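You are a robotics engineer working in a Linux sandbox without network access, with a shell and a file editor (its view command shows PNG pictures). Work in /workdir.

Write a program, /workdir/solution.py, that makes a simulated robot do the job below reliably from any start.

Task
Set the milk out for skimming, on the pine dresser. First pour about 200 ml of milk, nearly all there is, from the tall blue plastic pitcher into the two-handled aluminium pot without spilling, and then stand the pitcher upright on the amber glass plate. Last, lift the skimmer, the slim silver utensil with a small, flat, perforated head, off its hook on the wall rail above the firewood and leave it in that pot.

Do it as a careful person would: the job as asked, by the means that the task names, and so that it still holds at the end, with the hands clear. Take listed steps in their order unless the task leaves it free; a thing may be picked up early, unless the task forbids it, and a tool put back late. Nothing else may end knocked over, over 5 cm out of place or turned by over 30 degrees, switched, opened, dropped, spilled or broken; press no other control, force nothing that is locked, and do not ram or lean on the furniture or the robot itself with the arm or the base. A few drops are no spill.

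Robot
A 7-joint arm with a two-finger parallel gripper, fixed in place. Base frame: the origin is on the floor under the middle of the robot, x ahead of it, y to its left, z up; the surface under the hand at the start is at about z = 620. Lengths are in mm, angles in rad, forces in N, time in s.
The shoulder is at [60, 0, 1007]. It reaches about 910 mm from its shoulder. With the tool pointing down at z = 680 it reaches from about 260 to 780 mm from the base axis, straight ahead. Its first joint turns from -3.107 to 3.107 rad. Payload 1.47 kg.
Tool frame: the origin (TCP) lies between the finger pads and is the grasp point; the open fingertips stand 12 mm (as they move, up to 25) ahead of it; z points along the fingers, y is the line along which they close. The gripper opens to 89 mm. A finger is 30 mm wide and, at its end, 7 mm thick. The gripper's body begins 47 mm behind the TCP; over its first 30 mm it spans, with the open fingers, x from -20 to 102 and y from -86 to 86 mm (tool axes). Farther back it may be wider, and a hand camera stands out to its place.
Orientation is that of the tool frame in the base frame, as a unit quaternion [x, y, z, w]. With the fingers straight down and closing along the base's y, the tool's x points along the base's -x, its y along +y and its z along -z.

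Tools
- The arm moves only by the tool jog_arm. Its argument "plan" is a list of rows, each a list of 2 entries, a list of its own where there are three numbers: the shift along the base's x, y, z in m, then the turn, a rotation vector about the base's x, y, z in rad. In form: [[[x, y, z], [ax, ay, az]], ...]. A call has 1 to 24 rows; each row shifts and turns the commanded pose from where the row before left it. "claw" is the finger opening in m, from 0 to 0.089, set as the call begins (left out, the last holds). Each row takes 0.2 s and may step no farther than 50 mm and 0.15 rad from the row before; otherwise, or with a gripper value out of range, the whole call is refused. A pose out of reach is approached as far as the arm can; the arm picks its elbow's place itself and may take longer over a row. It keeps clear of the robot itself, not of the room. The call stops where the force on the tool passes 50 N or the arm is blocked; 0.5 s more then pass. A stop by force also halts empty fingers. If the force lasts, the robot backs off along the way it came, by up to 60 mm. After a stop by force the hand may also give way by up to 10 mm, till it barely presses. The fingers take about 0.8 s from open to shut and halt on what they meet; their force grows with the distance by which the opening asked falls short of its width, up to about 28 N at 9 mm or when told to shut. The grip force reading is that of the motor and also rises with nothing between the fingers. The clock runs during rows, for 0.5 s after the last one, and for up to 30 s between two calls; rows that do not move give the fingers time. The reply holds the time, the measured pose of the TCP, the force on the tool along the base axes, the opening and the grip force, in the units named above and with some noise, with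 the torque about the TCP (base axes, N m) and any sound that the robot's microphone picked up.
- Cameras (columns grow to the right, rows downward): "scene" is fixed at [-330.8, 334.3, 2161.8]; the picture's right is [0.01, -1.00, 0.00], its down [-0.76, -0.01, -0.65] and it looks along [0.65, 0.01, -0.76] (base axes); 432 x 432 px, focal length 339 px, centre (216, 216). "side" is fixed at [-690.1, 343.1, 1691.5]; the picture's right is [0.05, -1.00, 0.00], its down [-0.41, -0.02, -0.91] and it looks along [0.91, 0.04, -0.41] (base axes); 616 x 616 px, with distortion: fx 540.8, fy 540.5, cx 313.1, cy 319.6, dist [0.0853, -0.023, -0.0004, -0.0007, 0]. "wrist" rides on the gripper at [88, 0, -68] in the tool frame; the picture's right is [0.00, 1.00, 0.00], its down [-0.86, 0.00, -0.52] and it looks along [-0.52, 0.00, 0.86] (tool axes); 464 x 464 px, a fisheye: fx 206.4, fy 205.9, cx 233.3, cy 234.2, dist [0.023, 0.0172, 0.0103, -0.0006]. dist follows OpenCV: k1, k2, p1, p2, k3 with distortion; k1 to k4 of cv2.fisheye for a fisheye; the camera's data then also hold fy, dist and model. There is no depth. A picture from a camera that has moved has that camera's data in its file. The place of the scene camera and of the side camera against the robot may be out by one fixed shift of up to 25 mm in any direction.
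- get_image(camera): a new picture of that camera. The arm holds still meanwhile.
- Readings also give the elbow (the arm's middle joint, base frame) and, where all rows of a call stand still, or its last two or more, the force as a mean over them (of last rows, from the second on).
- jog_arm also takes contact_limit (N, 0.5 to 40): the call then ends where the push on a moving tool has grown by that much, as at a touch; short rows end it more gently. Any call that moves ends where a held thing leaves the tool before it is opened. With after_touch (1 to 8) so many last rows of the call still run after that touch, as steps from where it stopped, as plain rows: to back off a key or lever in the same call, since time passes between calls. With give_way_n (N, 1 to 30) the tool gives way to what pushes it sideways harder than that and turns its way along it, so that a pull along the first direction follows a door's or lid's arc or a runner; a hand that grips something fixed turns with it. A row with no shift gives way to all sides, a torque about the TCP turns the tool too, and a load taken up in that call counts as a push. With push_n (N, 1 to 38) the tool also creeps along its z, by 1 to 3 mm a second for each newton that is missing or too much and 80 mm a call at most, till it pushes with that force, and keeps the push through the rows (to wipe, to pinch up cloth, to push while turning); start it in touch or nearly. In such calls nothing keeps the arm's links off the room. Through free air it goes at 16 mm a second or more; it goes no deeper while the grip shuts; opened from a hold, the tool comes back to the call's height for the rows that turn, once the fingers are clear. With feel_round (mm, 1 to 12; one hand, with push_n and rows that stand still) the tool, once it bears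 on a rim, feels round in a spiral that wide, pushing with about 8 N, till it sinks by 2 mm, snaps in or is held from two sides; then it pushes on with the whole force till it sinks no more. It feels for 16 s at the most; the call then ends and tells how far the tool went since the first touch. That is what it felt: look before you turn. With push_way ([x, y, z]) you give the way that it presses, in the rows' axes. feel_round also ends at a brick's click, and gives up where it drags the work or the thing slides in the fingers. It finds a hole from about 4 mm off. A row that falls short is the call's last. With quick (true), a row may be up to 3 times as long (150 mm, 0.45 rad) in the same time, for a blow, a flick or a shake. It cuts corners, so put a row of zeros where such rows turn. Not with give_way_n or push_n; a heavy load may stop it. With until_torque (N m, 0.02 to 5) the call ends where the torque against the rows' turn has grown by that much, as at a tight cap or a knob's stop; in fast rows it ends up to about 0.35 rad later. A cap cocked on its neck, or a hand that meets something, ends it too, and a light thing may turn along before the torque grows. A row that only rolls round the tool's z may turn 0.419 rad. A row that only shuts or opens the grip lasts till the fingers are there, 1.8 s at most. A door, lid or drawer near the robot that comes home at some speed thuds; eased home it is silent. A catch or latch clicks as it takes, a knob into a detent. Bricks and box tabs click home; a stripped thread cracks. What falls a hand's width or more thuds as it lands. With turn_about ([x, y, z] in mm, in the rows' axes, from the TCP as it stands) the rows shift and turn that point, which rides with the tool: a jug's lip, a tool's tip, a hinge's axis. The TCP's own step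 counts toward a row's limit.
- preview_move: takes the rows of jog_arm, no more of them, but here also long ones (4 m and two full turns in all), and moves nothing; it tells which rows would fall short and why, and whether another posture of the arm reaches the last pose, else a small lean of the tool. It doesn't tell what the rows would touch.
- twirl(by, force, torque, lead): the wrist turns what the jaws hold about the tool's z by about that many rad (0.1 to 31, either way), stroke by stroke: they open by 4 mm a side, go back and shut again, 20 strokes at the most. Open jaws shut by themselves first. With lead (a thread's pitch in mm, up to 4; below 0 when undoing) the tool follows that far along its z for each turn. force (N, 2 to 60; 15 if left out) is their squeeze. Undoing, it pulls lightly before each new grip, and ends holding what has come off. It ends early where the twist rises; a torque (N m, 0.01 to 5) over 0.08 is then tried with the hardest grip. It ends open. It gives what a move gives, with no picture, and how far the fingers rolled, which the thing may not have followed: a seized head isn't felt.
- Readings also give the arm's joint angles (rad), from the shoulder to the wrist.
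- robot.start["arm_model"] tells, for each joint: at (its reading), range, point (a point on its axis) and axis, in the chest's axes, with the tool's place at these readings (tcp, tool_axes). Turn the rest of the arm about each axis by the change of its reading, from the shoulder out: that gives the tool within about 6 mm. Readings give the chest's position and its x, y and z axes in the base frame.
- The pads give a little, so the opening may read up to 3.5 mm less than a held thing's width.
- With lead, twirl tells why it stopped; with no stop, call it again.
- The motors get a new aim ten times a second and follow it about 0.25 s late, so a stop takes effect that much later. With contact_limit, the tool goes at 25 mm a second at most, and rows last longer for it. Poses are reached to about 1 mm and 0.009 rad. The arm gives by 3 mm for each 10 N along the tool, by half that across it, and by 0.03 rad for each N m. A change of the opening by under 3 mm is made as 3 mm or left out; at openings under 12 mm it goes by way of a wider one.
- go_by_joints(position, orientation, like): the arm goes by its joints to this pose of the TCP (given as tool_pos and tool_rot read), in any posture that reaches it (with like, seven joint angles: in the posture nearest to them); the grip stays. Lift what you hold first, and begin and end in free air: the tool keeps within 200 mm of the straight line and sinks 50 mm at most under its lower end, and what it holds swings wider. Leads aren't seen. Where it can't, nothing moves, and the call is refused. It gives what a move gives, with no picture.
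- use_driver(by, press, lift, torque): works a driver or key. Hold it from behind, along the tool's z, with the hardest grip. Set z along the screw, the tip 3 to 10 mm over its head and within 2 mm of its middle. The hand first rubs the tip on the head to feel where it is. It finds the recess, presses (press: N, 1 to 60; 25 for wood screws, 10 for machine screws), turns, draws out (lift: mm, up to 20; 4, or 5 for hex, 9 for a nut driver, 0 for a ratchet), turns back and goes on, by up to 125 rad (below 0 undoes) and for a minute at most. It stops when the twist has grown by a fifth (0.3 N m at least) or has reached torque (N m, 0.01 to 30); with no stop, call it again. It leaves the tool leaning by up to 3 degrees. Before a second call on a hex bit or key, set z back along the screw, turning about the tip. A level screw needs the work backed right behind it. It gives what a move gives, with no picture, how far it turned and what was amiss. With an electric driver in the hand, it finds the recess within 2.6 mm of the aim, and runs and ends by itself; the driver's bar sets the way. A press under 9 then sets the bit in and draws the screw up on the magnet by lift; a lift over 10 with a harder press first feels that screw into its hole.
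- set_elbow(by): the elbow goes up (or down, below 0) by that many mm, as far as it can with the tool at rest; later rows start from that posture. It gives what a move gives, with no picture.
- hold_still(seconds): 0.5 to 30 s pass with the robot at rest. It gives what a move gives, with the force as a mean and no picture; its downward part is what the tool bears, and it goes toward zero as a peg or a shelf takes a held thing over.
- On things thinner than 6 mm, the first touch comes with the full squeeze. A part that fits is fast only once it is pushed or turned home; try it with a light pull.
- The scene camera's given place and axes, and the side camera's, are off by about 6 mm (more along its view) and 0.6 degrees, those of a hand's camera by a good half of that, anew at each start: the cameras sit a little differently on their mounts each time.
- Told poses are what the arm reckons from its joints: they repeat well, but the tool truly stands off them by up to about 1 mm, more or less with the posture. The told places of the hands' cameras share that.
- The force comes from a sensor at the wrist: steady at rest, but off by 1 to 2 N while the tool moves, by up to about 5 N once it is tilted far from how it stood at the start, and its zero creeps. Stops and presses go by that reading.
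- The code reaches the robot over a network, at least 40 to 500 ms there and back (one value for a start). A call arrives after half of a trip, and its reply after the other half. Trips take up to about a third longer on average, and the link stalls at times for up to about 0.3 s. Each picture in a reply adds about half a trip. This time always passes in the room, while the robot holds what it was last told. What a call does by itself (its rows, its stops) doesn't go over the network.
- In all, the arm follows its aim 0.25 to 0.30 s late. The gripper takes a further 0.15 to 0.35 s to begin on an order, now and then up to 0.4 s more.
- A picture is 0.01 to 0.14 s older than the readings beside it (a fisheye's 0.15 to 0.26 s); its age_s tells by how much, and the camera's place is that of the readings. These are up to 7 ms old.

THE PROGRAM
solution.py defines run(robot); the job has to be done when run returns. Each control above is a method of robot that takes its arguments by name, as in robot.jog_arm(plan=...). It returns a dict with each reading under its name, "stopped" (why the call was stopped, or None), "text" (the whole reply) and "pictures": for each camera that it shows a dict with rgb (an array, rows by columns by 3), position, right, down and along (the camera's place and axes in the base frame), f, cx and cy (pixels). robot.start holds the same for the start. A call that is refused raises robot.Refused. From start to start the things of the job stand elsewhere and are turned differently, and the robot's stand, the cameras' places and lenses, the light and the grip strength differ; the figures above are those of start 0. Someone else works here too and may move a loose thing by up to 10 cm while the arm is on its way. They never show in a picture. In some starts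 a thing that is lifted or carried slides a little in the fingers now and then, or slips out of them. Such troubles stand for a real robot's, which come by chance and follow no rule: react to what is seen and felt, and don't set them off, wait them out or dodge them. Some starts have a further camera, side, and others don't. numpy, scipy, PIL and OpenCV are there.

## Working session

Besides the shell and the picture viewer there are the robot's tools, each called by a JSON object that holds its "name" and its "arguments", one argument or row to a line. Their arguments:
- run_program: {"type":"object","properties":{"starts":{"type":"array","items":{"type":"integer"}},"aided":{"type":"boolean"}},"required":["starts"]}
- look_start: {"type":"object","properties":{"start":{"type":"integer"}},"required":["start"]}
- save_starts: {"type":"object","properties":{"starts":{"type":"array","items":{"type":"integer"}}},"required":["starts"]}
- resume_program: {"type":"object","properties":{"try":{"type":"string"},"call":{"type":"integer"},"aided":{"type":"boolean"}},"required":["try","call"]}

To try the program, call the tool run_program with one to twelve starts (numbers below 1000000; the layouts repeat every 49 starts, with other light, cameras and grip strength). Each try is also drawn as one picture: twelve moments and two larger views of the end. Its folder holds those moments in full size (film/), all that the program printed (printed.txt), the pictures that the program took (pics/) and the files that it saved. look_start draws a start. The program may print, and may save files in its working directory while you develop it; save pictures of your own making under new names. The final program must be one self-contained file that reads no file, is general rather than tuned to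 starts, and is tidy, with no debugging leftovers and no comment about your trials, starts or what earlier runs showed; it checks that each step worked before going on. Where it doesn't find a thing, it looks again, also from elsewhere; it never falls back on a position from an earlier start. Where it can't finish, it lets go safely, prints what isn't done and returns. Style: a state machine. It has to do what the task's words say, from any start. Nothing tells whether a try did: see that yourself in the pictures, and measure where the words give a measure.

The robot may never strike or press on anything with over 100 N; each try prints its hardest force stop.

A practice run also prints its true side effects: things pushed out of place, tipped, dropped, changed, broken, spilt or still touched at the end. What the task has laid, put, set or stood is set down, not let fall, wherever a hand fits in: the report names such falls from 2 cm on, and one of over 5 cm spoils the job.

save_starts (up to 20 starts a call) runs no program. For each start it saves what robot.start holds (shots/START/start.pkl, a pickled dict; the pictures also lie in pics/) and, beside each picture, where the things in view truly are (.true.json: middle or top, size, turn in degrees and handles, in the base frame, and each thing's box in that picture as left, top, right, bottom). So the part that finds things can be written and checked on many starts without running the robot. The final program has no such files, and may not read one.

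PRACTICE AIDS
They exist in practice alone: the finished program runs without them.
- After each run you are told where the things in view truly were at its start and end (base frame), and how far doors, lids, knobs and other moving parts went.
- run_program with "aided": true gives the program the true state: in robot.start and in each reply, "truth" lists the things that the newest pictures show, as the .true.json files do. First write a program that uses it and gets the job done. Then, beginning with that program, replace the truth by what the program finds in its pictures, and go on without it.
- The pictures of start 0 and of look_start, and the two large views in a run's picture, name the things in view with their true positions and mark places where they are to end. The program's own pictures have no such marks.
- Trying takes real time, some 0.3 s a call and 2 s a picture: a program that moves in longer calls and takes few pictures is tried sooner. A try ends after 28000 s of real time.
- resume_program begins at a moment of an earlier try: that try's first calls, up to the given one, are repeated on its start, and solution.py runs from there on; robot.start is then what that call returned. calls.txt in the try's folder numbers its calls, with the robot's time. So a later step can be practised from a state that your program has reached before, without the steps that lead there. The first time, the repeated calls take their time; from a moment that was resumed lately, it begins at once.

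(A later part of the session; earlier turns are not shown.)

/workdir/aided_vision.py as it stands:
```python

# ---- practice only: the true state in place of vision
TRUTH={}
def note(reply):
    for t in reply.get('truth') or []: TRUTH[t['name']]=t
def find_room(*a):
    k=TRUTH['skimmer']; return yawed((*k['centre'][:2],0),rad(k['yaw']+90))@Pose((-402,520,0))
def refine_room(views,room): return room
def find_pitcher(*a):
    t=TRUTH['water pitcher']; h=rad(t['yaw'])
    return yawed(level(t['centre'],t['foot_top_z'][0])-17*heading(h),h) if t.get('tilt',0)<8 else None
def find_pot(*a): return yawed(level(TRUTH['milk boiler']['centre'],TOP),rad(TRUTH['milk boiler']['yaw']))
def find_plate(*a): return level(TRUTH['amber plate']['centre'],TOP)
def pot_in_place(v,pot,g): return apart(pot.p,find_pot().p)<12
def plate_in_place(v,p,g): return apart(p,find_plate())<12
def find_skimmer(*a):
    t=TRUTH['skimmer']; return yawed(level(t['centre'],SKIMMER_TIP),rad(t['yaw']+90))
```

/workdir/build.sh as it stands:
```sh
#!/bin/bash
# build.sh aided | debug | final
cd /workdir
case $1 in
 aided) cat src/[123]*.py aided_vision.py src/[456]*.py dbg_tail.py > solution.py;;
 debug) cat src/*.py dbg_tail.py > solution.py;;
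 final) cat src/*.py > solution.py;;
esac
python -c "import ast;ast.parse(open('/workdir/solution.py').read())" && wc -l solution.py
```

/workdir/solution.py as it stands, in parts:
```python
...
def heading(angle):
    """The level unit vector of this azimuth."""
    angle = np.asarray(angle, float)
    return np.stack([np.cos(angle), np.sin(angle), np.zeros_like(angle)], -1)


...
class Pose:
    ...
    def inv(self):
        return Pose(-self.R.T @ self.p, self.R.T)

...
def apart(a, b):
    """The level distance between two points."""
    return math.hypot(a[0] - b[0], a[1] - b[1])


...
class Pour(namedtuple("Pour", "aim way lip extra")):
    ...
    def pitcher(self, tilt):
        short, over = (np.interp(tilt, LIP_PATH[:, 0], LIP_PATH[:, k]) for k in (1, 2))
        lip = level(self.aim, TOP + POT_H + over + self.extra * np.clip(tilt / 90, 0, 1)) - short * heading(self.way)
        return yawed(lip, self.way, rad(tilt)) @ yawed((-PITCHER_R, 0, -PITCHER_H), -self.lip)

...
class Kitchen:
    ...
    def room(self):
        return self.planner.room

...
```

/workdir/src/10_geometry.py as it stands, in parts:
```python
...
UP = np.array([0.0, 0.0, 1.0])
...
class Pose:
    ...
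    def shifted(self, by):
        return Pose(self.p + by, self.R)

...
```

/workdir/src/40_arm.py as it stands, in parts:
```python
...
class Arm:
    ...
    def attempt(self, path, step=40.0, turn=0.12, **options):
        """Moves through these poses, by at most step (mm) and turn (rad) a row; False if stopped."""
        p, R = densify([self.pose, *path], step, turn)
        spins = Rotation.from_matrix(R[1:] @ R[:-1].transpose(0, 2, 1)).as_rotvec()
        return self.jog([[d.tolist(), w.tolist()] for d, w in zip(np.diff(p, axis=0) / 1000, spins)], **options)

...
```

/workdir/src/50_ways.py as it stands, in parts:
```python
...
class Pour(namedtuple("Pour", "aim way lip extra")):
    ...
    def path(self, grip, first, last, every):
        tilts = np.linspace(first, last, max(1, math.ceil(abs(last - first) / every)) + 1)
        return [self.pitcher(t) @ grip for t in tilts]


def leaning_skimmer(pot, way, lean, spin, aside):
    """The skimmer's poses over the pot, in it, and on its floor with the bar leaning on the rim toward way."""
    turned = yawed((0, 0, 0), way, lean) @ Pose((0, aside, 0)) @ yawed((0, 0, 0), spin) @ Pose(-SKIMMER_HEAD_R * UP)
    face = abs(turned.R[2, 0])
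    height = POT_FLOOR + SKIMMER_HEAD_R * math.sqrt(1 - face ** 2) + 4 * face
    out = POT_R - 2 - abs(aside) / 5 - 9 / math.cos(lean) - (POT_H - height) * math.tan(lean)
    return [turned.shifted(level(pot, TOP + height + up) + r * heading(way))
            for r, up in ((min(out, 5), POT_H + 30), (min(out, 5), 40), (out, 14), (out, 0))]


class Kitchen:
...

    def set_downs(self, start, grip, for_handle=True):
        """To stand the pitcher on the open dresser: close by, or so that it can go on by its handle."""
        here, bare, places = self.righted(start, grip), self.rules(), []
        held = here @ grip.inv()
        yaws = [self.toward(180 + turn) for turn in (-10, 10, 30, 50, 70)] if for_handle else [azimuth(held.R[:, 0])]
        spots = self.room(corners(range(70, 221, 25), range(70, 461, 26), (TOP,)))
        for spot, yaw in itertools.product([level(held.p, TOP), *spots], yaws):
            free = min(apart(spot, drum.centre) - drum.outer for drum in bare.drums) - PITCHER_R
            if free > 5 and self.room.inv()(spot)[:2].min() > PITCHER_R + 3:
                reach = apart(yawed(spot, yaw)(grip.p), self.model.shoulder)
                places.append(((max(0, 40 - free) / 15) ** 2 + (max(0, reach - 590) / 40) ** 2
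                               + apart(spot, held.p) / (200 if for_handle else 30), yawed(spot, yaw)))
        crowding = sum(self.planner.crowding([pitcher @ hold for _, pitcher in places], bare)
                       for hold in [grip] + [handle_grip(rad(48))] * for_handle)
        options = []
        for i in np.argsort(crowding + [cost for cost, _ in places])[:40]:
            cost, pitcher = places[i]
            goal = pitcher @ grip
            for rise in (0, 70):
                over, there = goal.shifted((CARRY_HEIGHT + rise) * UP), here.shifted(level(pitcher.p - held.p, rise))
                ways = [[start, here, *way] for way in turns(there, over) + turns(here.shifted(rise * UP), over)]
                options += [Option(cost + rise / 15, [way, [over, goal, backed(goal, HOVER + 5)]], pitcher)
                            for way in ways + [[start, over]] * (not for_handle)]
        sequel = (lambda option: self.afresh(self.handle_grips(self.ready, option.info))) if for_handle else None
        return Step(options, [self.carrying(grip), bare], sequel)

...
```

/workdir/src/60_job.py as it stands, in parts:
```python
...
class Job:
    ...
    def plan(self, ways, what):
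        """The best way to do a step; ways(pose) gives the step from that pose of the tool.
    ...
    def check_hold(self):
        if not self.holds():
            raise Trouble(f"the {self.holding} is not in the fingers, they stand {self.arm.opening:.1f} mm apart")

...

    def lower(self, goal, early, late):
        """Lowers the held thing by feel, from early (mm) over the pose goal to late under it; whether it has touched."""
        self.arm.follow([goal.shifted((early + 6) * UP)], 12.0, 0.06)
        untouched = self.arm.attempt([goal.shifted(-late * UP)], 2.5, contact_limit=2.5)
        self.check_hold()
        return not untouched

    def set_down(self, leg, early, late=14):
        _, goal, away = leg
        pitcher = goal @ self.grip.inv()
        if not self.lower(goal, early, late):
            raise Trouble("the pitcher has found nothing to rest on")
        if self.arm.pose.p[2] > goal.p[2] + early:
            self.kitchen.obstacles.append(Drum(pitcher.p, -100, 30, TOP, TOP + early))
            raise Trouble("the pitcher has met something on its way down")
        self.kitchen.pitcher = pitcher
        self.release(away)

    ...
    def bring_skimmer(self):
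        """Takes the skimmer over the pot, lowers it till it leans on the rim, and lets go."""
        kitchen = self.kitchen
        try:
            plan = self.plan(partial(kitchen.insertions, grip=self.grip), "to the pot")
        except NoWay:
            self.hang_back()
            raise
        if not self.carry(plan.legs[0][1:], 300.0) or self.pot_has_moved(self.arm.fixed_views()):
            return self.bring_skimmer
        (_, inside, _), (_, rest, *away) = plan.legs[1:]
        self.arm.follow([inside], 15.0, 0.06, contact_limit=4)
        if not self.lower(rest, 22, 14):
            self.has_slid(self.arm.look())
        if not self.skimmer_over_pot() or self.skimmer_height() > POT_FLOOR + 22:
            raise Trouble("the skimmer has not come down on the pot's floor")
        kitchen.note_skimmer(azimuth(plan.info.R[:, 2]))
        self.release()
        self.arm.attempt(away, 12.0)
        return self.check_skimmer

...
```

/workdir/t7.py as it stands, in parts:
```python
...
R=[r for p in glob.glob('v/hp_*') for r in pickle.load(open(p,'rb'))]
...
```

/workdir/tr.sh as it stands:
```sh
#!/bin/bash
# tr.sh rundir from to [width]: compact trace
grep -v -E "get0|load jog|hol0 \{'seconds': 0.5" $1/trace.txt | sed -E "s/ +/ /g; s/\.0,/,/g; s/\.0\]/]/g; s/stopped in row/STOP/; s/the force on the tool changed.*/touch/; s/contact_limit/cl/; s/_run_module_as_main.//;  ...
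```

{"name": "run_program", "arguments": {
  "starts": [160,195,149,184,193,194,161,162,163,165,168,170],
  "aided": true
}}

```text
start 160: the program ran to its end; ended at 518 s after 332 calls; force stops 0; side effects: none; picture: runs/019_start160/film.png
truly, at the start (base frame, mm): water pitcher middle [661.0, 136.0, 935.0], turned -50.0 degrees; milk boiler middle [604.0, -124.0, 930.0], turned 132.0 degrees; amber plate middle [853.0, -47.0, 877.0], turned 45.0 degrees; skimmer middle [244.0, -711.0, 1453.0], turned -135.0 degrees; enamel mug middle [655.0, -255.0, 1239.0], turned -135.0 degrees; enamel mug middle [772.0, -138.0, 1239.0], turned -136.0 degrees
truly, at the end (base frame, mm): water pitcher middle [841.0, -31.0, 939.0], turned 135.0 degrees; milk boiler middle [604.0, -122.0, 930.0], turned 131.0 degrees; amber plate middle [853.0, -47.0, 877.0], turned 45.0 degrees; skimmer middle [543.0, -107.0, 994.0], turned -98.0 degrees; enamel mug middle [655.0, -255.0, 1239.0], turned -135.0 degrees; enamel mug middle [772.0, -138.0, 1239.0], turned -136.0 degrees; preserve jar middle [733.0, -177.0, 1550.0], turned -141.0 degrees; enamel mug middle [892.0, -21.0, 1239.0], turned -135.0 degrees; preserve jar middle [653.0, -258.0, 1575.0], turned -137.0 degrees; preserve jar middle [817.0, -93.0, 1550.0], turned -147.0 degrees
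truly, parts that move: dresser top drawer slides from 0 (shut) to 304 (open) mm: 0 at the start, 0 to 0 on the way, 0 at the end
of 219 ml, 164 are poured by the tilt and 172 by weight
of 219 ml, 201 are poured by the tilt and 209 by weight
the pitcher has slid in the fingers by up to 42 mm
stand_on_plate: the arm was stopped: stopped in row 2: the held thing left the tool; the commanded pose is now the measured one
the pitcher has slid in the fingers by up to 42 mm
the skimmer has slid in the fingers by up to 24 mm
bring_skimmer: the skimmer has not come down on the pot's floor
the skimmer has slid in the fingers by up to 22 mm
bring_skimmer: the skimmer has not come down on the pot's floor
bring_skimmer: the skimmer has not come down on the pot's floor
the skimmer has slid in the fingers by up to 13 mm
done (about 205 ml poured)
calls 332 pics 99 cpu 68 t 518.0

start 195: the program ran to its end; ended at 368 s after 199 calls; force stops 0; side effects: none; picture: runs/019_start195/film.png
truly, at the start (base frame, mm): water pitcher middle [19.0, 517.0, 935.0], turned -119.0 degrees; milk boiler middle [214.0, 395.0, 930.0], turned 136.0 degrees; amber plate middle [120.0, 756.0, 877.0], turned 122.0 degrees; skimmer middle [817.0, 138.0, 1453.0], turned -45.0 degrees
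truly, at the end (base frame, mm): water pitcher middle [115.0, 739.0, 939.0], turned -106.0 degrees; milk boiler middle [214.0, 395.0, 930.0], turned 136.0 degrees; amber plate middle [120.0, 756.0, 877.0], turned 123.0 degrees; skimmer middle [171.0, 440.0, 993.0], turned 43.0 degrees; enamel mug middle [361.0, 549.0, 1239.0], turned -45.0 degrees; enamel mug middle [244.0, 666.0, 1239.0], turned -46.0 degrees; preserve jar middle [364.0, 547.0, 1575.0], turned -47.0 degrees; preserve jar middle [283.0, 627.0, 1550.0], turned -51.0 degrees; enamel mug middle [128.0, 786.0, 1239.0], turned -45.0 degrees
truly, parts that move: dresser top drawer slides from 0 (shut) to 304 (open) mm: 0 at the start, 0 to 0 on the way, 0 at the end
of 219 ml, 199 are poured by the tilt and 193 by weight
done (about 196 ml poured)
calls 199 pics 56 cpu 62 t 368.0

start 149: the program ran to its end; ended at 379 s after 193 calls; force stops 0; side effects: none; picture: runs/019_start149/film.png
truly, at the start (base frame, mm): water pitcher middle [399.0, 608.0, 935.0], turned -179.0 degrees; milk boiler middle [548.0, 252.0, 930.0], turned 58.0 degrees; amber plate middle [649.0, 531.0, 877.0], turned 98.0 degrees; skimmer middle [726.0, -380.0, 1453.0], turned -90.0 degrees
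truly, at the end (base frame, mm): water pitcher middle [630.0, 532.0, 939.0], turned -179.0 degrees; milk boiler middle [548.0, 252.0, 930.0], turned 58.0 degrees; amber plate middle [649.0, 531.0, 877.0], turned 98.0 degrees; skimmer middle [512.0, 304.0, 995.0], turned -143.0 degrees; enamel mug middle [694.0, 233.0, 1239.0], turned -90.0 degrees; enamel mug middle [694.0, 398.0, 1239.0], turned -91.0 degrees; preserve jar middle [693.0, 343.0, 1550.0], turned -96.0 degrees; preserve jar middle [694.0, 229.0, 1575.0], turned -92.0 degrees; enamel mug middle [696.0, 565.0, 1239.0], turned -90.0 degrees; preserve jar middle [694.0, 462.0, 1550.0], turned -102.0 degrees
truly, parts that move: dresser top drawer slides from 0 (shut) to 304 (open) mm: 0 at the start, 0 to 0 on the way, 0 at the end
of 214 ml, 199 are poured by the tilt and 197 by weight
done (about 198 ml poured)
calls 193 pics 53 cpu 65 t 378.3

start 184: the program ran to its end; ended at 316 s after 187 calls; force stops 0; side effects: none; picture: runs/019_start184/film.png
truly, at the start (base frame, mm): water pitcher middle [627.0, 103.0, 935.0], turned 177.0 degrees; milk boiler middle [541.0, -162.0, 930.0], turned 132.0 degrees; amber plate middle [805.0, -57.0, 877.0], turned -54.0 degrees; skimmer middle [244.0, -711.0, 1453.0], turned -135.0 degrees; enamel mug middle [655.0, -255.0, 1239.0], turned -135.0 degrees; enamel mug middle [772.0, -138.0, 1239.0], turned -136.0 degrees
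truly, at the end (base frame, mm): water pitcher middle [789.0, -42.0, 939.0], turned 134.0 degrees; milk boiler middle [541.0, -162.0, 930.0], turned 133.0 degrees; amber plate middle [805.0, -57.0, 877.0], turned -54.0 degrees; skimmer middle [575.0, -110.0, 992.0], turned -31.0 degrees; enamel mug middle [655.0, -255.0, 1239.0], turned -135.0 degrees; enamel mug middle [772.0, -138.0, 1239.0], turned -136.0 degrees; preserve jar middle [653.0, -258.0, 1575.0], turned -137.0 degrees; preserve jar middle [733.0, -177.0, 1550.0], turned -141.0 degrees; enamel mug middle [892.0, -21.0, 1239.0], turned -135.0 degrees
truly, parts that move: dresser top drawer slides from 0 (shut) to 304 (open) mm: 0 at the start, 0 to 0 on the way, 0 at the end
of 225 ml, 200 are poured by the tilt and 200 by weight
the pitcher has slid in the fingers by up to 10 mm
the skimmer has slid in the fingers by up to 12 mm
done (about 200 ml poured)
calls 187 pics 52 cpu 39 t 315.3

start 193: the program ran to its end; ended at 293 s after 186 calls; force stops 0; side effects: none; picture: runs/019_start193/film.png
truly, at the start (base frame, mm): water pitcher middle [668.0, 136.0, 935.0], turned 91.0 degrees; milk boiler middle [569.0, -117.0, 930.0], turned -58.0 degrees; amber plate middle [805.0, -18.0, 877.0], turned -138.0 degrees; skimmer middle [244.0, -711.0, 1453.0], turned -135.0 degrees; enamel mug middle [655.0, -255.0, 1239.0], turned -135.0 degrees; enamel mug middle [772.0, -138.0, 1239.0], turned -136.0 degrees
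truly, at the end (base frame, mm): water pitcher middle [792.0, -7.0, 939.0], turned 137.0 degrees; milk boiler middle [569.0, -117.0, 930.0], turned -58.0 degrees; amber plate middle [805.0, -18.0, 877.0], turned -138.0 degrees; skimmer middle [602.0, -65.0, 993.0], turned -35.0 degrees; enamel mug middle [655.0, -255.0, 1239.0], turned -135.0 degrees; enamel mug middle [772.0, -138.0, 1239.0], turned -136.0 degrees; preserve jar middle [733.0, -177.0, 1550.0], turned -141.0 degrees; preserve jar middle [653.0, -258.0, 1575.0], turned -137.0 degrees; enamel mug middle [892.0, -21.0, 1239.0], turned -135.0 degrees; preserve jar middle [817.0, -93.0, 1550.0], turned -147.0 degrees
truly, parts that move: dresser top drawer slides from 0 (shut) to 304 (open) mm: 0 at the start, 0 to 0 on the way, 0 at the end
of 221 ml, 199 are poured by the tilt and 210 by weight
done (about 204 ml poured)
calls 186 pics 52 cpu 37 t 292.4

start 194: the program ran to its end; ended at 334 s after 185 calls; force stops 0; side effects: none; picture: runs/019_start194/film.png
truly, at the start (base frame, mm): water pitcher middle [647.0, 58.0, 935.0], turned 49.0 degrees; milk boiler middle [518.0, -118.0, 930.0], turned 45.0 degrees; amber plate middle [801.0, -47.0, 877.0], turned 45.0 degrees; skimmer middle [244.0, -711.0, 1453.0], turned -135.0 degrees; enamel mug middle [655.0, -255.0, 1239.0], turned -135.0 degrees; enamel mug middle [772.0, -138.0, 1239.0], turned -136.0 degrees
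truly, at the end (base frame, mm): water pitcher middle [790.0, -38.0, 939.0], turned 134.0 degrees; milk boiler middle [518.0, -118.0, 930.0], turned 45.0 degrees; amber plate middle [801.0, -47.0, 877.0], turned 45.0 degrees; skimmer middle [562.0, -74.0, 993.0], turned -45.0 degrees; enamel mug middle [655.0, -255.0, 1239.0], turned -135.0 degrees; enamel mug middle [772.0, -138.0, 1239.0], turned -136.0 degrees; preserve jar middle [653.0, -258.0, 1575.0], turned -137.0 degrees; preserve jar middle [733.0, -177.0, 1550.0], turned -141.0 degrees; enamel mug middle [892.0, -21.0, 1239.0], turned -135.0 degrees; preserve jar middle [817.0, -93.0, 1550.0], turned -147.0 degrees
truly, parts that move: dresser top drawer slides from 0 (shut) to 304 (open) mm: 0 at the start, 0 to 0 on the way, 0 at the end
of 222 ml, 199 are poured by the tilt and 205 by weight
done (about 202 ml poured)
calls 185 pics 52 cpu 39 t 333.8

start 161: the program ran to its end; ended at 288 s after 187 calls; force stops 0; side effects: none; picture: runs/019_start161/film.png
truly, at the start (base frame, mm): water pitcher middle [328.0, 379.0, 935.0], turned -90.0 degrees; milk boiler middle [506.0, 157.0, 930.0], turned -165.0 degrees; amber plate middle [637.0, 449.0, 877.0], turned -8.0 degrees; skimmer middle [676.0, -430.0, 1453.0], turned -90.0 degrees; enamel mug middle [644.0, 183.0, 1239.0], turned -90.0 degrees; enamel mug middle [644.0, 348.0, 1239.0], turned -91.0 degrees; preserve jar middle [644.0, 179.0, 1575.0], turned -92.0 degrees; preserve jar middle [643.0, 293.0, 1550.0], turned -96.0 degrees; iron skillet middle [676.0, -230.0, 1454.0], turned -90.0 degrees
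truly, at the end (base frame, mm): water pitcher middle [623.0, 436.0, 939.0], turned -135.0 degrees; milk boiler middle [506.0, 157.0, 930.0], turned -165.0 degrees; amber plate middle [637.0, 449.0, 877.0], turned -8.0 degrees; skimmer middle [469.0, 107.0, 994.0], turned -33.0 degrees; enamel mug middle [644.0, 183.0, 1239.0], turned -90.0 degrees; enamel mug middle [644.0, 348.0, 1239.0], turned -91.0 degrees; preserve jar middle [644.0, 179.0, 1575.0], turned -92.0 degrees; preserve jar middle [643.0, 293.0, 1550.0], turned -96.0 degrees; enamel mug middle [646.0, 515.0, 1239.0], turned -90.0 degrees
truly, parts that move: dresser top drawer slides from 0 (shut) to 304 (open) mm: 0 at the start, 0 to 0 on the way, 0 at the end
of 220 ml, 197 are poured by the tilt and 206 by weight
done (about 202 ml poured)
calls 187 pics 52 cpu 42 t 287.8

start 162: the program ran to its end; ended at 441 s after 233 calls; force stops 0; side effects: none; picture: runs/019_start162/film.png
truly, at the start (base frame, mm): water pitcher middle [373.0, 614.0, 935.0], turned 106.0 degrees; milk boiler middle [472.0, 280.0, 930.0], turned 82.0 degrees; amber plate middle [600.0, 597.0, 877.0], turned 90.0 degrees; skimmer middle [676.0, -330.0, 1453.0], turned -90.0 degrees; iron skillet middle [676.0, -130.0, 1454.0], turned -90.0 degrees; enamel mug middle [644.0, 283.0, 1239.0], turned -90.0 degrees
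truly, at the end (base frame, mm): water pitcher middle [586.0, 597.0, 939.0], turned -180.0 degrees; milk boiler middle [472.0, 280.0, 930.0], turned 82.0 degrees; amber plate middle [600.0, 597.0, 877.0], turned 90.0 degrees; skimmer middle [430.0, 326.0, 992.0], turned 40.0 degrees; enamel mug middle [644.0, 283.0, 1239.0], turned -90.0 degrees; enamel mug middle [644.0, 448.0, 1239.0], turned -91.0 degrees; preserve jar middle [644.0, 279.0, 1575.0], turned -92.0 degrees; preserve jar middle [643.0, 393.0, 1550.0], turned -96.0 degrees; enamel mug middle [646.0, 615.0, 1239.0], turned -90.0 degrees; preserve jar middle [644.0, 512.0, 1550.0], turned -102.0 degrees
truly, parts that move: dresser top drawer slides from 0 (shut) to 304 (open) mm: 0 at the start, 0 to 0 on the way, 0 at the end
of 220 ml, 201 are poured by the tilt and 190 by weight
the pitcher has slid in the fingers by up to 48 mm
unhook: the skimmer has not come freely off its hook
done (about 195 ml poured)
calls 233 pics 62 cpu 50 t 440.5

start 163: the program ran to its end; ended at 377 s after 207 calls; force stops 0; side effects: none; picture: runs/019_start163/film.png
truly, at the start (base frame, mm): water pitcher middle [325.0, 409.0, 935.0], turned 9.0 degrees; milk boiler middle [360.0, 168.0, 930.0], turned 15.0 degrees; amber plate middle [620.0, 470.0, 877.0], turned 90.0 degrees; skimmer middle [676.0, -430.0, 1453.0], turned -90.0 degrees; enamel mug middle [644.0, 183.0, 1239.0], turned -90.0 degrees; enamel mug middle [644.0, 348.0, 1239.0], turned -91.0 degrees
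truly, at the end (base frame, mm): water pitcher middle [598.0, 460.0, 939.0], turned -149.0 degrees; milk boiler middle [360.0, 168.0, 930.0], turned 15.0 degrees; amber plate middle [620.0, 470.0, 877.0], turned 90.0 degrees; skimmer middle [346.0, 228.0, 993.0], turned 14.0 degrees; enamel mug middle [644.0, 183.0, 1239.0], turned -90.0 degrees; enamel mug middle [644.0, 348.0, 1239.0], turned -91.0 degrees; preserve jar middle [644.0, 179.0, 1575.0], turned -92.0 degrees
truly, parts that move: dresser top drawer slides from 0 (shut) to 304 (open) mm: 0 at the start, 0 to 0 on the way, 0 at the end
of 238 ml, 203 are poured by the tilt and 183 by weight
done (about 193 ml poured)
calls 207 pics 59 cpu 42 t 376.2

start 165: the program ran to its end; ended at 342 s after 197 calls; force stops 0; side effects: none; picture: runs/019_start165/film.png
truly, at the start (base frame, mm): water pitcher middle [334.0, 488.0, 935.0], turned -44.0 degrees; milk boiler middle [404.0, 209.0, 930.0], turned 144.0 degrees; amber plate middle [600.0, 467.0, 877.0], turned 86.0 degrees; skimmer middle [676.0, -430.0, 1453.0], turned -90.0 degrees; enamel mug middle [644.0, 183.0, 1239.0], turned -90.0 degrees; iron skillet middle [676.0, -230.0, 1454.0], turned -90.0 degrees
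truly, at the end (base frame, mm): water pitcher middle [583.0, 459.0, 939.0], turned -151.0 degrees; milk boiler middle [404.0, 209.0, 930.0], turned 144.0 degrees; amber plate middle [600.0, 467.0, 877.0], turned 86.0 degrees; skimmer middle [387.0, 268.0, 992.0], turned 10.0 degrees; enamel mug middle [644.0, 183.0, 1239.0], turned -90.0 degrees; enamel mug middle [644.0, 348.0, 1239.0], turned -91.0 degrees; preserve jar middle [643.0, 293.0, 1550.0], turned -96.0 degrees; preserve jar middle [644.0, 179.0, 1575.0], turned -92.0 degrees; enamel mug middle [646.0, 515.0, 1239.0], turned -90.0 degrees
truly, parts that move: dresser top drawer slides from 0 (shut) to 304 (open) mm: 0 at the start, 0 to 0 on the way, 0 at the end
of 225 ml, 198 are poured by the tilt and 206 by weight
done (about 202 ml poured)
calls 197 pics 56 cpu 41 t 341.9

start 168: the program ran to its end; ended at 415 s after 216 calls; force stops 0; side effects: none; picture: runs/019_start168/film.png
truly, at the start (base frame, mm): water pitcher middle [354.0, 523.0, 935.0], turned 56.0 degrees; milk boiler middle [346.0, 235.0, 930.0], turned 70.0 degrees; amber plate middle [634.0, 450.0, 877.0], turned -27.0 degrees; skimmer middle [676.0, -380.0, 1453.0], turned -90.0 degrees; enamel mug middle [644.0, 233.0, 1239.0], turned -90.0 degrees; iron skillet middle [676.0, -180.0, 1454.0], turned -90.0 degrees
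truly, at the end (base frame, mm): water pitcher middle [611.0, 456.0, 939.0], turned 164.0 degrees; milk boiler middle [346.0, 235.0, 930.0], turned 70.0 degrees; amber plate middle [634.0, 450.0, 877.0], turned -27.0 degrees; skimmer middle [316.0, 289.0, 992.0], turned 26.0 degrees; enamel mug middle [644.0, 233.0, 1239.0], turned -90.0 degrees; enamel mug middle [644.0, 398.0, 1239.0], turned -91.0 degrees
truly, parts that move: dresser top drawer slides from 0 (shut) to 304 (open) mm: 0 at the start, 0 to 0 on the way, 0 at the end
of 222 ml, 200 are poured by the tilt and 221 by weight
the pitcher has slid in the fingers by up to 11 mm
the pitcher has slid in the fingers by up to 14 mm
done (about 210 ml poured)
calls 216 pics 61 cpu 43 t 414.2

start 170: the program ran to its end; ended at 335 s after 190 calls; force stops 0; side effects: none; picture: runs/019_start170/film.png
truly, at the start (base frame, mm): water pitcher middle [381.0, 360.0, 935.0], turned 130.0 degrees; milk boiler middle [422.0, 155.0, 930.0], turned -172.0 degrees; amber plate middle [643.0, 441.0, 877.0], turned -100.0 degrees; skimmer middle [676.0, -430.0, 1453.0], turned -90.0 degrees; enamel mug middle [644.0, 183.0, 1239.0], turned -90.0 degrees; enamel mug middle [644.0, 348.0, 1239.0], turned -91.0 degrees; preserve jar middle [644.0, 179.0, 1575.0], turned -92.0 degrees; preserve jar middle [643.0, 293.0, 1550.0], turned -96.0 degrees; iron skillet middle [676.0, -230.0, 1454.0], turned -90.0 degrees
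truly, at the end (base frame, mm): water pitcher middle [625.0, 441.0, 939.0], turned -179.0 degrees; milk boiler middle [422.0, 155.0, 930.0], turned -172.0 degrees; amber plate middle [643.0, 441.0, 877.0], turned -100.0 degrees; skimmer middle [424.0, 217.0, 992.0], turned -5.0 degrees; enamel mug middle [644.0, 183.0, 1239.0], turned -90.0 degrees; enamel mug middle [644.0, 348.0, 1239.0], turned -91.0 degrees; preserve jar middle [644.0, 179.0, 1575.0], turned -92.0 degrees; preserve jar middle [643.0, 293.0, 1550.0], turned -96.0 degrees
truly, parts that move: dresser top drawer slides from 0 (shut) to 304 (open) mm: 0 at the start, 0 to 0 on the way, 0 at the end
of 217 ml, 200 are poured by the tilt and 204 by weight
done (about 202 ml poured)
calls 190 pics 53 cpu 41 t 334.1
```

```bash
cd /workdir; ./tr.sh runs/019_start160 150 175 130 | grep -v "milk boiler\|amber" | sed -E 's/stand_on_plate/sop/' | head -30; echo ...; ./tr.sh runs/019_start160 240 332 140 | grep -v "amber\| pit " | sed -E 's/bring_skimmer/bs/'
```

```text
150 t224 release/set_opening jog6 {'claw': 0.04} p[652. 61. 978.] w40.4 g0.1 F[0.13, -0.15, 0.39] 
151 t226 set_down/release jog6 p[ 658. 66. 1046.] w40.4 g0.0 F[0.1, -0.1, -0.2] 
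152 t232 take_by_handle/sight_pitcher jog24 {'claw': 0.089} p[ 645. 52. 1299.] w88.3 g0.0 F[1.6, -0.1, 1.2] 
153 t233 take_by_handle/sight_pitcher jog5 {'claw': 0.089} p[ 583. 93. 1150.] w88.8 g0.0 F[1, 0.1, 0.5] 
156 t238 take_by_handle/take_pitcher jog14 {'claw': 0.045} p[539. 218. 982.] w44.9 g0.1 F[1.6, 0.2, 2.1] 
159 t243 take_pitcher/grasp jog7 {'cl': 6} p[574. 168. 958.] w44.9 g0.1 F[1.5, -0.1, 2.3] 
160 t246 grasp/set_opening jog6 {'claw': 0.0} p[574. 168. 958.] w7.6 g28.0 F[1.6, -0.05, 2.57] 
163 t249 sop/carry jog2 p[573. 168. 998.] w7.9 g0.5 F[1.1, 0, 2] 
 pit [606, 122, 943] yaw 126.0 tilt 8 z [864, 1023]
 pit [606, 122, 940] yaw 126.0 tilt 5 z [864, 1016]
166 t252 sop/carry jog2 p[ 569. 174. 1029.] w0.0 g19.7 F[1.5, 0, 2.4] STOP 2: the held thing left the tool; the command
 pit [599, 131, 935] yaw 129.0 tilt 0 z [865, 1005]
167 t255 release/set_opening jog6 {'claw': 0.04} p[ 569. 174. 1029.] w40.0 g0.1 F[1.6, 0.06, 2.39] 
168 t258 recover jog6 {'cl': 8} p[ 529. 228. 1052.] w40.0 g0.0 F[1.6, 0.1, 2.6] 
169 t260 survey jog8 {'claw': 0.089} p[ 513. 110. 1200.] w88.8 g0.1 F[0.7, -0.2, 1.1] 
172 t265 survey jog10 {'claw': 0.089} p[ 479. -39. 1200.] w88.8 g0.0 F[0.8, -0.3, 1.2] 
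175 t273 take_by_handle/sight_pitcher jog11 {'claw': 0.089} p[ 576. 110. 1151.] w88.8 g0.1 F[0.7, -0.5, 0.8] 
...
241 t378 unhook jog24 {'cl': 6} p[ 170. -632. 1516.] w18.4 g27.7 F[2, 0.2, 2.2] 
 skimmer [170, -633, 1471] yaw -137.0 tilt 8 z [1295, 1647]
242 t380 unhook jog7 {'cl': 6} p[ 143. -605. 1500.] w18.4 g27.2 F[2.2, 0.3, 2.1] 
 skimmer [143, -607, 1455] yaw -137.0 tilt 8 z [1279, 1631]
245 t385 bs/carry jog10 p[ 213. -412. 1440.] w18.4 g28.0 F[2.3, -0.1, 2.2] 
 skimmer [210, -418, 1395] yaw -113.0 tilt 13 z [1216, 1574]
248 t390 bs/carry jog10 p[ 285. -220. 1381.] w18.0 g27.9 F[2, 0.1, 1.4] 
 skimmer [280, -230, 1337] yaw -90.0 tilt 21 z [1161, 1514]
251 t394 bs/carry jog10 p[ 457. -123. 1311.] w18.0 g28.0 F[2.1, -0.1, 0.5] 
 skimmer [453, -139, 1269] yaw -65.0 tilt 27 z [1097, 1440]
254 t399 bs/carry jog10 p[ 627. -26. 1241.] w17.6 g27.7 F[1.5, 0, -0.7] 
 skimmer [634, -42, 1191] yaw -40.0 tilt 26 z [1017, 1364]
257 t402 bs/carry jog1 p[ 628. -24. 1246.] w17.6 g28.0 F[1.7, 0.2, -0.4] 
 skimmer [630, -43, 1197] yaw -40.0 tilt 31 z [1029, 1364]
260 t405 bs/carry jog1 p[ 628. -24. 1226.] w17.6 g27.8 F[1.7, 0, -0.3] 
 skimmer [631, -43, 1176] yaw -40.0 tilt 31 z [1009, 1344]
265 t412 bs jog8 {'cl': 4} p[ 628. -24. 1106.] w17.6 g27.7 F[1.6, 0, -0.2] 
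 skimmer [634, -41, 1052] yaw -40.0 tilt 27 z [880, 1224]
266 t413 bs/lower jog1 p[ 627. -25. 1094.] w17.6 g28.2 F[1, -1.9, 1.1] 
 skimmer [633, -42, 1041] yaw -41.0 tilt 27 z [869, 1213]
267 t414 bs/lower jog17 {'cl': 2.5} p[ 628. -24. 1091.] w18.0 g28.2 F[1.7, -0.5, -0.1] STOP 3: touch
 skimmer [633, -42, 1038] yaw -40.0 tilt 28 z [867, 1209]
268 t420 recover jog13 {'cl': 8} p[ 628. -24. 1212.] w18.0 g27.6 F[1.5, 0.1, -0.4] 
 skimmer [639, -39, 1150] yaw -40.0 tilt 23 z [973, 1327]
273 t424 bs/carry jog2 p[ 629. -18. 1256.] w18.0 g27.5 F[1.6, -0.3, -0.2] 
 skimmer [636, -37, 1194] yaw -41.0 tilt 26 z [1021, 1367]
276 t427 bs/carry jog1 p[ 629. -18. 1236.] w18.0 g28.1 F[1.5, 0.2, -0.3] 
 skimmer [636, -37, 1174] yaw -40.0 tilt 26 z [1001, 1347]
281 t434 bs jog9 {'cl': 4} p[ 629. -19. 1117.] w18.0 g28.1 F[1.3, -0.1, 0] 
 skimmer [636, -38, 1055] yaw -40.0 tilt 26 z [882, 1228]
282 t435 bs/lower jog2 p[ 629. -20. 1104.] w18.0 g27.8 F[0.6, -2.5, 2.2] 
 skimmer [635, -40, 1043] yaw -40.0 tilt 28 z [872, 1214]
283 t437 bs/lower jog17 {'cl': 2.5} p[ 629. -19. 1098.] w18.0 g28.3 F[1.6, -0.7, -0.2] STOP 5: touch
 skimmer [634, -40, 1038] yaw -40.0 tilt 29 z [868, 1207]
284 t442 recover jog13 {'cl': 8} p[ 630. -18. 1223.] w18.0 g28.4 F[1.5, -0.2, -0.4] 
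 skimmer [635, -39, 1163] yaw -40.0 tilt 29 z [993, 1332]
289 t449 bs/carry jog14 p[ 425. -214. 1277.] w18.0 g27.9 F[2.1, 0.2, 1.2] 
 skimmer [417, -222, 1213] yaw -95.0 tilt 21 z [1040, 1387]
292 t454 bs/carry jog14 p[ 222. -411. 1329.] w18.0 g27.9 F[1.5, 0.2, 1.7] 
 skimmer [217, -401, 1266] yaw -149.0 tilt 23 z [1100, 1432]
295 t460 bs/carry jog13 p[ 426. -215. 1293.] w18.0 g27.9 F[1.9, 0.5, 1.2] 
 skimmer [417, -223, 1230] yaw -95.0 tilt 21 z [1056, 1403]
298 t464 bs/carry jog13 p[ 630. -19. 1255.] w18.0 g27.9 F[1.4, -0.6, -0.8] 
 skimmer [634, -40, 1194] yaw -40.0 tilt 28 z [1024, 1364]
301 t467 bs/carry jog1 p[ 629. -19. 1236.] w18.0 g28.2 F[1.6, -0.1, -0.3] 
 skimmer [633, -40, 1176] yaw -40.0 tilt 29 z [1006, 1345]
306 t475 bs jog9 {'cl': 4} p[ 629. -18. 1115.] w18.0 g27.6 F[1.6, -0.1, -0.4] 
 skimmer [633, -39, 1055] yaw -40.0 tilt 29 z [885, 1224]
307 t476 bs/lower jog1 p[ 629. -19. 1104.] w18.0 g27.8 F[1.4, -0.2, -0.1] 
 skimmer [634, -40, 1043] yaw -39.0 tilt 28 z [873, 1213]
308 t477 bs/lower jog17 {'cl': 2.5} p[ 629. -19. 1096.] w18.0 g28.1 F[1.3, -0.7, 0] STOP 5: touch
 skimmer [634, -41, 1035] yaw -39.0 tilt 29 z [866, 1205]
309 t483 recover jog13 {'cl': 8} p[ 629. -18. 1222.] w18.0 g28.3 F[1.4, -0.3, -0.4] 
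 skimmer [637, -38, 1158] yaw -40.0 tilt 26 z [985, 1332]
314 t489 bs/carry jog10 p[ 457. -119. 1235.] w18.0 g28.4 F[1.6, 0.5, -0.4] 
 skimmer [465, -138, 1171] yaw -40.0 tilt 26 z [998, 1344]
317 t494 bs/carry jog9 p[ 597. -12. 1259.] w18.0 g27.5 F[1.9, -0.1, 0.3] 
 skimmer [615, -38, 1200] yaw -55.0 tilt 31 z [1026, 1374]
320 t496 bs/carry jog1 p[ 597. -13. 1239.] w18.0 g27.4 F[1.9, -0.1, 0.2] 
 skimmer [616, -38, 1180] yaw -55.0 tilt 30 z [1006, 1354]
325 t504 bs jog8 {'cl': 4} p[ 597. -11. 1119.] w18.0 g27.9 F[1.9, -0.2, 0.2] 
 skimmer [615, -37, 1060] yaw -55.0 tilt 31 z [886, 1234]
326 t505 bs/lower jog1 p[ 597. -10. 1107.] w18.0 g28.0 F[1.9, -0.1, 0.3] 
 skimmer [615, -36, 1048] yaw -55.0 tilt 31 z [874, 1222]
327 t507 bs/lower jog17 {'cl': 2.5} p[ 597. -11. 1098.] w18.0 g28.2 F[1.7, -1.4, 0.9] STOP 6: touch
 skimmer [616, -38, 1039] yaw -55.0 tilt 31 z [866, 1213]
328 t509 release/set_opening jog6 {'claw': 0.04} p[ 597. -10. 1098.] w40.0 g1.0 F[1.71, -0.39, 1.02] 
 skimmer [615, -48, 1019] yaw -54.0 tilt 37 z [851, 1187]
329 t513 bs jog16 p[ 445. -84. 1153.] w40.0 g0.0 F[1.5, 0.2, 1.1] 
 skimmer [536, -117, 1007] yaw -123.0 tilt 38 z [859, 1155]
330 t517 check_skimmer jog14 {'claw': 0.089} p[ 526. -76. 1261.] w88.3 g0.0 F[0.7, -0.2, 1.2] 
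 skimmer [543, -107, 994] yaw -98.0 tilt 45 z [863, 1125]
```

```bash
cd /workdir; ./tr.sh runs/019_start162 120 150 130 | grep -v "milk boiler\|amber" | sed -E 's/stand_on_plate/sop/' | tail -24; echo ...; ./tr.sh runs/019_start162 175 215 150 | grep -v "amber\| pit \|boiler" | sed -E 's/bring_skimmer/bs/'
```

```text
122 t224 sop/carry jog2 p[318. 503. 998.] w8.0 g13.7 F[-2.1, -1.2, -2.2] 
 pit [368, 497, 946] yaw 173.0 tilt 11 z [864, 1029]
125 t228 sop/carry jog2 p[ 298. 506. 1019.] w8.0 g27.5 F[-2.2, -1.3, -2.6] 
 pit [355, 499, 976] yaw 173.0 tilt 2 z [903, 1048]
128 t231 sop/carry jog2 p[ 336. 521. 1018.] w8.0 g27.9 F[-2.2, -1, -2.9] 
 pit [394, 515, 975] yaw 174.0 tilt 2 z [903, 1048]
131 t235 sop/carry jog2 p[ 375. 536. 1020.] w8.0 g28.2 F[-1.8, -1.1, -2.4] 
 pit [433, 531, 977] yaw 176.0 tilt 1 z [905, 1049]
134 t238 sop/carry jog2 p[ 411. 552. 1019.] w8.0 g27.9 F[-2.3, -0.9, -2.8] 
 pit [470, 548, 977] yaw 177.0 tilt 1 z [905, 1048]
137 t242 sop/carry jog2 p[ 450. 566. 1018.] w8.0 g27.9 F[-2.3, -1, -3.5] 
 pit [508, 564, 976] yaw 178.0 tilt 1 z [905, 1048]
140 t245 sop/carry jog2 p[ 488. 581. 1019.] w8.0 g28.1 F[-2.5, -0.8, -2.6] 
 pit [546, 580, 977] yaw 179.0 tilt 2 z [904, 1049]
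143 t249 sop/carry jog2 p[ 527. 596. 1019.] w8.0 g27.7 F[-2.4, -0.7, -2.8] 
 pit [585, 597, 977] yaw -180.0 tilt 1 z [905, 1048]
148 t254 set_down/lower jog2 p[ 526. 596. 1002.] w8.0 g28.0 F[-2.2, -1.2, -2.9] 
 pit [584, 596, 960] yaw -180.0 tilt 1 z [888, 1031]
149 t257 set_down/lower jog13 {'cl': 2.5} p[526. 596. 982.] w8.0 g27.8 F[-2, -0.6, -1.8] STOP 11: touch
 pit [585, 597, 940] yaw -180.0 tilt 1 z [869, 1011]
150 t260 release/set_opening jog6 {'claw': 0.04} p[526. 597. 982.] w40.0 g0.2 F[-2.14, -0.8, -1.37] 
...
175 t313 unhook jog24 {'cl': 6} p[ 608. -330. 1529.] w17.9 g27.9 F[-2.7, -1, -2.4] STOP 18: touch
 skimmer [600, -330, 1481] yaw -90.0 tilt 22 z [1315, 1648]
176 t317 unhook/hang_back jog16 {'cl': 8} p[ 661. -330. 1508.] w17.9 g27.1 F[-2.7, -1.3, -0.7] STOP 16: touch
 skimmer [665, -330, 1458] yaw -90.0 tilt 8 z [1282, 1634]
177 t318 unhook/hang_back jog10 {'cl': 2.5} p[ 661. -330. 1508.] w17.9 g27.9 F[-2.8, -1.1, -1.3] STOP 2: touch
178 t320 release/set_opening jog6 {'claw': 0.04} p[ 661. -330. 1508.] w40.0 g0.0 F[-2.28, -1.12, -1.4] 
 skimmer [672, -330, 1453] yaw -90.0 tilt 1 z [1277, 1630]
179 t322 hang_back/release jog6 p[ 592. -329. 1492.] w40.0 g0.0 F[-2.2, -1.1, -1.2] 
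 skimmer [676, -330, 1453] yaw -90.0 tilt 0 z [1277, 1629]
180 t324 release/set_opening jog6 {'claw': 0.04} p[ 592. -330. 1492.] w40.0 g0.1 F[-2.34, -1, -1.46] 
181 t328 recover jog6 {'cl': 8} p[ 524. -330. 1476.] w39.7 g0.0 F[-2.2, -0.9, -1.6] 
182 t334 survey jog23 {'claw': 0.089} p[ 290. 448. 1200.] w88.8 g0.2 F[-0.3, 0, -1.3] 
185 t339 survey jog12 {'claw': 0.089} p[ 373. 319. 1200.] w88.8 g0.1 F[-0.8, -0.1, -1] 
188 t349 take_skimmer/take_posture jog10 p[3.270e+02 1.000e+00 1.228e+03] w88.8 g0.1 F[-0.7, 0.2, -0.9] 
189 t352 take_posture/take_posture go_0 {'position': [327.1, 0.7, 1229.2], 'like': [1.349, -0.815, -0.56, 1.71, -0.469, 2.114, -2.452], 'orientation':
190 t358 take_skimmer/sight_skimmer jog24 {'claw': 0.089} p[ 325. -112. 1416.] w88.8 g0.1 F[-1.7, -1.2, -1.3] 
191 t362 take_skimmer/sight_skimmer jog13 {'claw': 0.089} p[ 454. -281. 1439.] w88.8 g0.2 F[-2.9, -0.9, -1.5] 
194 t368 take_skimmer jog6 {'claw': 0.06} p[ 614. -331. 1480.] w60.0 g0.1 F[-2.6, -1.3, -1.6] 
197 t371 take_skimmer jog4 {'claw': 0.06} p[ 648. -331. 1493.] w60.0 g0.0 F[-2, -1.7, -1.7] 
200 t375 take_skimmer/grasp jog3 {'cl': 6} p[ 668. -330. 1497.] w60.0 g0.0 F[-2.4, -1.1, -1.4] 
201 t376 grasp/settle jog1 p[ 669. -329. 1498.] w60.0 g0.0 F[-2.5, -0.9, -1.9] 
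202 t379 grasp/set_opening jog6 {'claw': 0.0} p[ 669. -330. 1498.] w17.6 g28.3 F[-2.44, -1.15, -1.75] 
205 t387 unhook jog24 {'cl': 6} p[ 566. -329. 1515.] w17.6 g27.7 F[-2.8, -1.1, -2.3] 
 skimmer [566, -329, 1471] yaw -90.0 tilt 8 z [1295, 1646]
206 t390 unhook jog7 {'cl': 6} p[ 528. -329. 1499.] w17.6 g28.3 F[-2.3, -1.2, -2.2] 
 skimmer [528, -329, 1455] yaw -90.0 tilt 8 z [1279, 1630]
209 t396 bs/carry jog10 p[ 445. -145. 1439.] w17.6 g27.5 F[-1.6, -0.1, -2.7] 
 skimmer [446, -151, 1395] yaw -63.0 tilt 12 z [1216, 1575]
212 t401 bs/carry jog10 p[ 361. 39. 1379.] w17.6 g27.6 F[-0.4, 0.9, -2.9] 
 skimmer [366, 28, 1336] yaw -37.0 tilt 20 z [1158, 1514]
215 t406 bs/carry jog8 p[ 382. 193. 1309.] w17.6 g28.1 F[0.5, 1.7, -2.6] 
 skimmer [393, 180, 1269] yaw -8.0 tilt 28 z [1097, 1440]
```

```bash
cd /workdir; python - <<'E'
import glob,re,numpy as np
n=0
for f in sorted(glob.glob('runs/*/trace.txt')):
    first={}; grabbed=False; out=set(); n+=1
    for l in open(f):
        if "'claw': 0.0}" in l: grabbed=True
        m=re.match(r'\s+truth (.*?) \[(.*?)\]',l)
        if m:
            p=np.array(eval(m[2])); first.setdefault(m[1],p); d=np.linalg.norm(p-first[m[1]])
            if d>8 and (m[1] in('milk boiler','amber plate') or not grabbed): out.add((m[1],int(d)//10*10))
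    if out: print(f,sorted(out))
print(n)
E
python - <<'E'
def rep(a,b,n=1):
    global s
    assert s.count(a)==n,(a,s.count(a)); s=s.replace(a,b)
p='/workdir/src/60_job.py'; s=open(p).read()
a=s.index("    def lower(self"); b=s.index("    def set_down")
s=s[:a]+'''    def lower(self, path, beyond):
        """Lowers the held thing by feel along the path and up to beyond (mm) under its end; whether it has touched."""
        untouched = self.arm.attempt([*path, path[-1].shifted(-beyond * UP)], 2.5, 0.02, contact_limit=2.5)
        self.check_hold()
        return not untouched

'''+s[b:]
rep('''    def set_down(self, leg, early, late=14):
''','''    def set_down(self, leg, early, late=14):
        """Stands the pitcher at the leg's goal, or up to early (mm) over or late under it, and lets go."""
''')
rep("if not self.lower(goal, early, late):","if not self.lower([goal], late):")
rep('''        (_, inside, _), (_, rest, *away) = plan.legs[1:]
''','''        (_, inside, near), (_, rest, *away) = plan.legs[1:]
''')
rep("self.lower(rest, 22, 14)","self.lower([near, rest], 14)")
rep("POT_FLOOR + 22","POT_FLOOR + 40")
open(p,'w').write(s)
p='/workdir/src/50_ways.py'; s=open(p).read()
rep("(min(out, 5), 40), (out, 14)","(min(out, 5), 55), (out, 14)")
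open(p,'w').write(s)
E
grep -n "def attempt" -A6 src/40_arm.py
```

```text
runs/008_start19/trace.txt [('enamel mug', 160), ('enamel mug', 330), ('enamel mug', 490)]
runs/009_start19/trace.txt [('enamel mug', 160), ('enamel mug', 330), ('enamel mug', 490)]
runs/010_start3/trace.txt [('amber plate', 10)]
runs/010_start5/trace.txt [('amber plate', 0), ('amber plate', 10), ('amber plate', 20), ('amber plate', 80), ('amber plate', 90)]
79
43:    def attempt(self, path, step=40.0, turn=0.12, **options):
44-        """Moves through these poses, by at most step (mm) and turn (rad) a row; False if stopped."""
45-        p, R = densify([self.pose, *path], step, turn)
46-        spins = Rotation.from_matrix(R[1:] @ R[:-1].transpose(0, 2, 1)).as_rotvec()
47-        return self.jog([[d.tolist(), w.tolist()] for d, w in zip(np.diff(p, axis=0) / 1000, spins)], **options)
48-
49-    def is_at(self, pose, mm, angle):
```

```bash
cd /workdir; cat > move_tail.py <<'E'


# ---- practice only: shifts the belief of a place, as if the thing had been moved
_run2 = run
def run(robot):
    rng = np.random.default_rng(int(robot.start['pictures']['wrist']['rgb'].sum()))
    case = CASES[rng.integers(len(CASES))]; done = []
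    if rng.random() < .5: robot.start['pictures'].pop('side', None); print('<no side>')
    def shift(job, what):
        K = job.kitchen
        for _ in range(500):
            d = rng.uniform(40, 100) * heading(rng.uniform(0, 6.28)); P = {'pitcher': K.pitcher.p, 'pot': K.pot.p, 'plate': K.plate}; R = {'pitcher': 70, 'pot': 100, 'plate': 108}
            new = P[what] + d; x, y, _ = K.room.inv()(new); r = {'pitcher': 55, 'pot': 78, 'plate': 108}[what]
            if r < x < {'pitcher': 220, 'pot': 230, 'plate': 360}[what] and y > r and all(apart(new, P[o]) > R[o] + R[what] for o in P if o != what):
                setattr(K, what, new if what == 'plate' else getattr(K, what).shifted(d)); print(f'<{case} by {np.round(d[:2])}>'); return
        print('<no room>')
    name, nth, what = case; f = getattr(Job, name)
    def wrapped(job, *a, **k):
        r = f(job, *a, **k); done.append(1)
        if len(done) == nth: shift(job, what)
        return r
    wrapped.__name__ = name; setattr(Job, name, wrapped)
    _run2(robot)
CASES = [('sight_pitcher', 1, 'pitcher'), ('sight_pitcher', 2, 'pitcher'), ('take_by_rim', 1, 'pot'), ('take_by_rim', 1, 'pot'), ('bring_to_pot', 1, 'pot'), ('take_by_handle', 1, 'plate'), ('take_by_handle', 1, 'plate'), ('sight_skimmer', 1, 'pot'), ('sight_skimmer', 1, 'pot'), ('survey', 1, 'pot')]
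E
sed -i 's#^ final)# move) cat src/*.py dbg_tail.py move_tail.py > solution.py;;\n final)#' build.sh; ./build.sh move
```

```text
1605 solution.py
```

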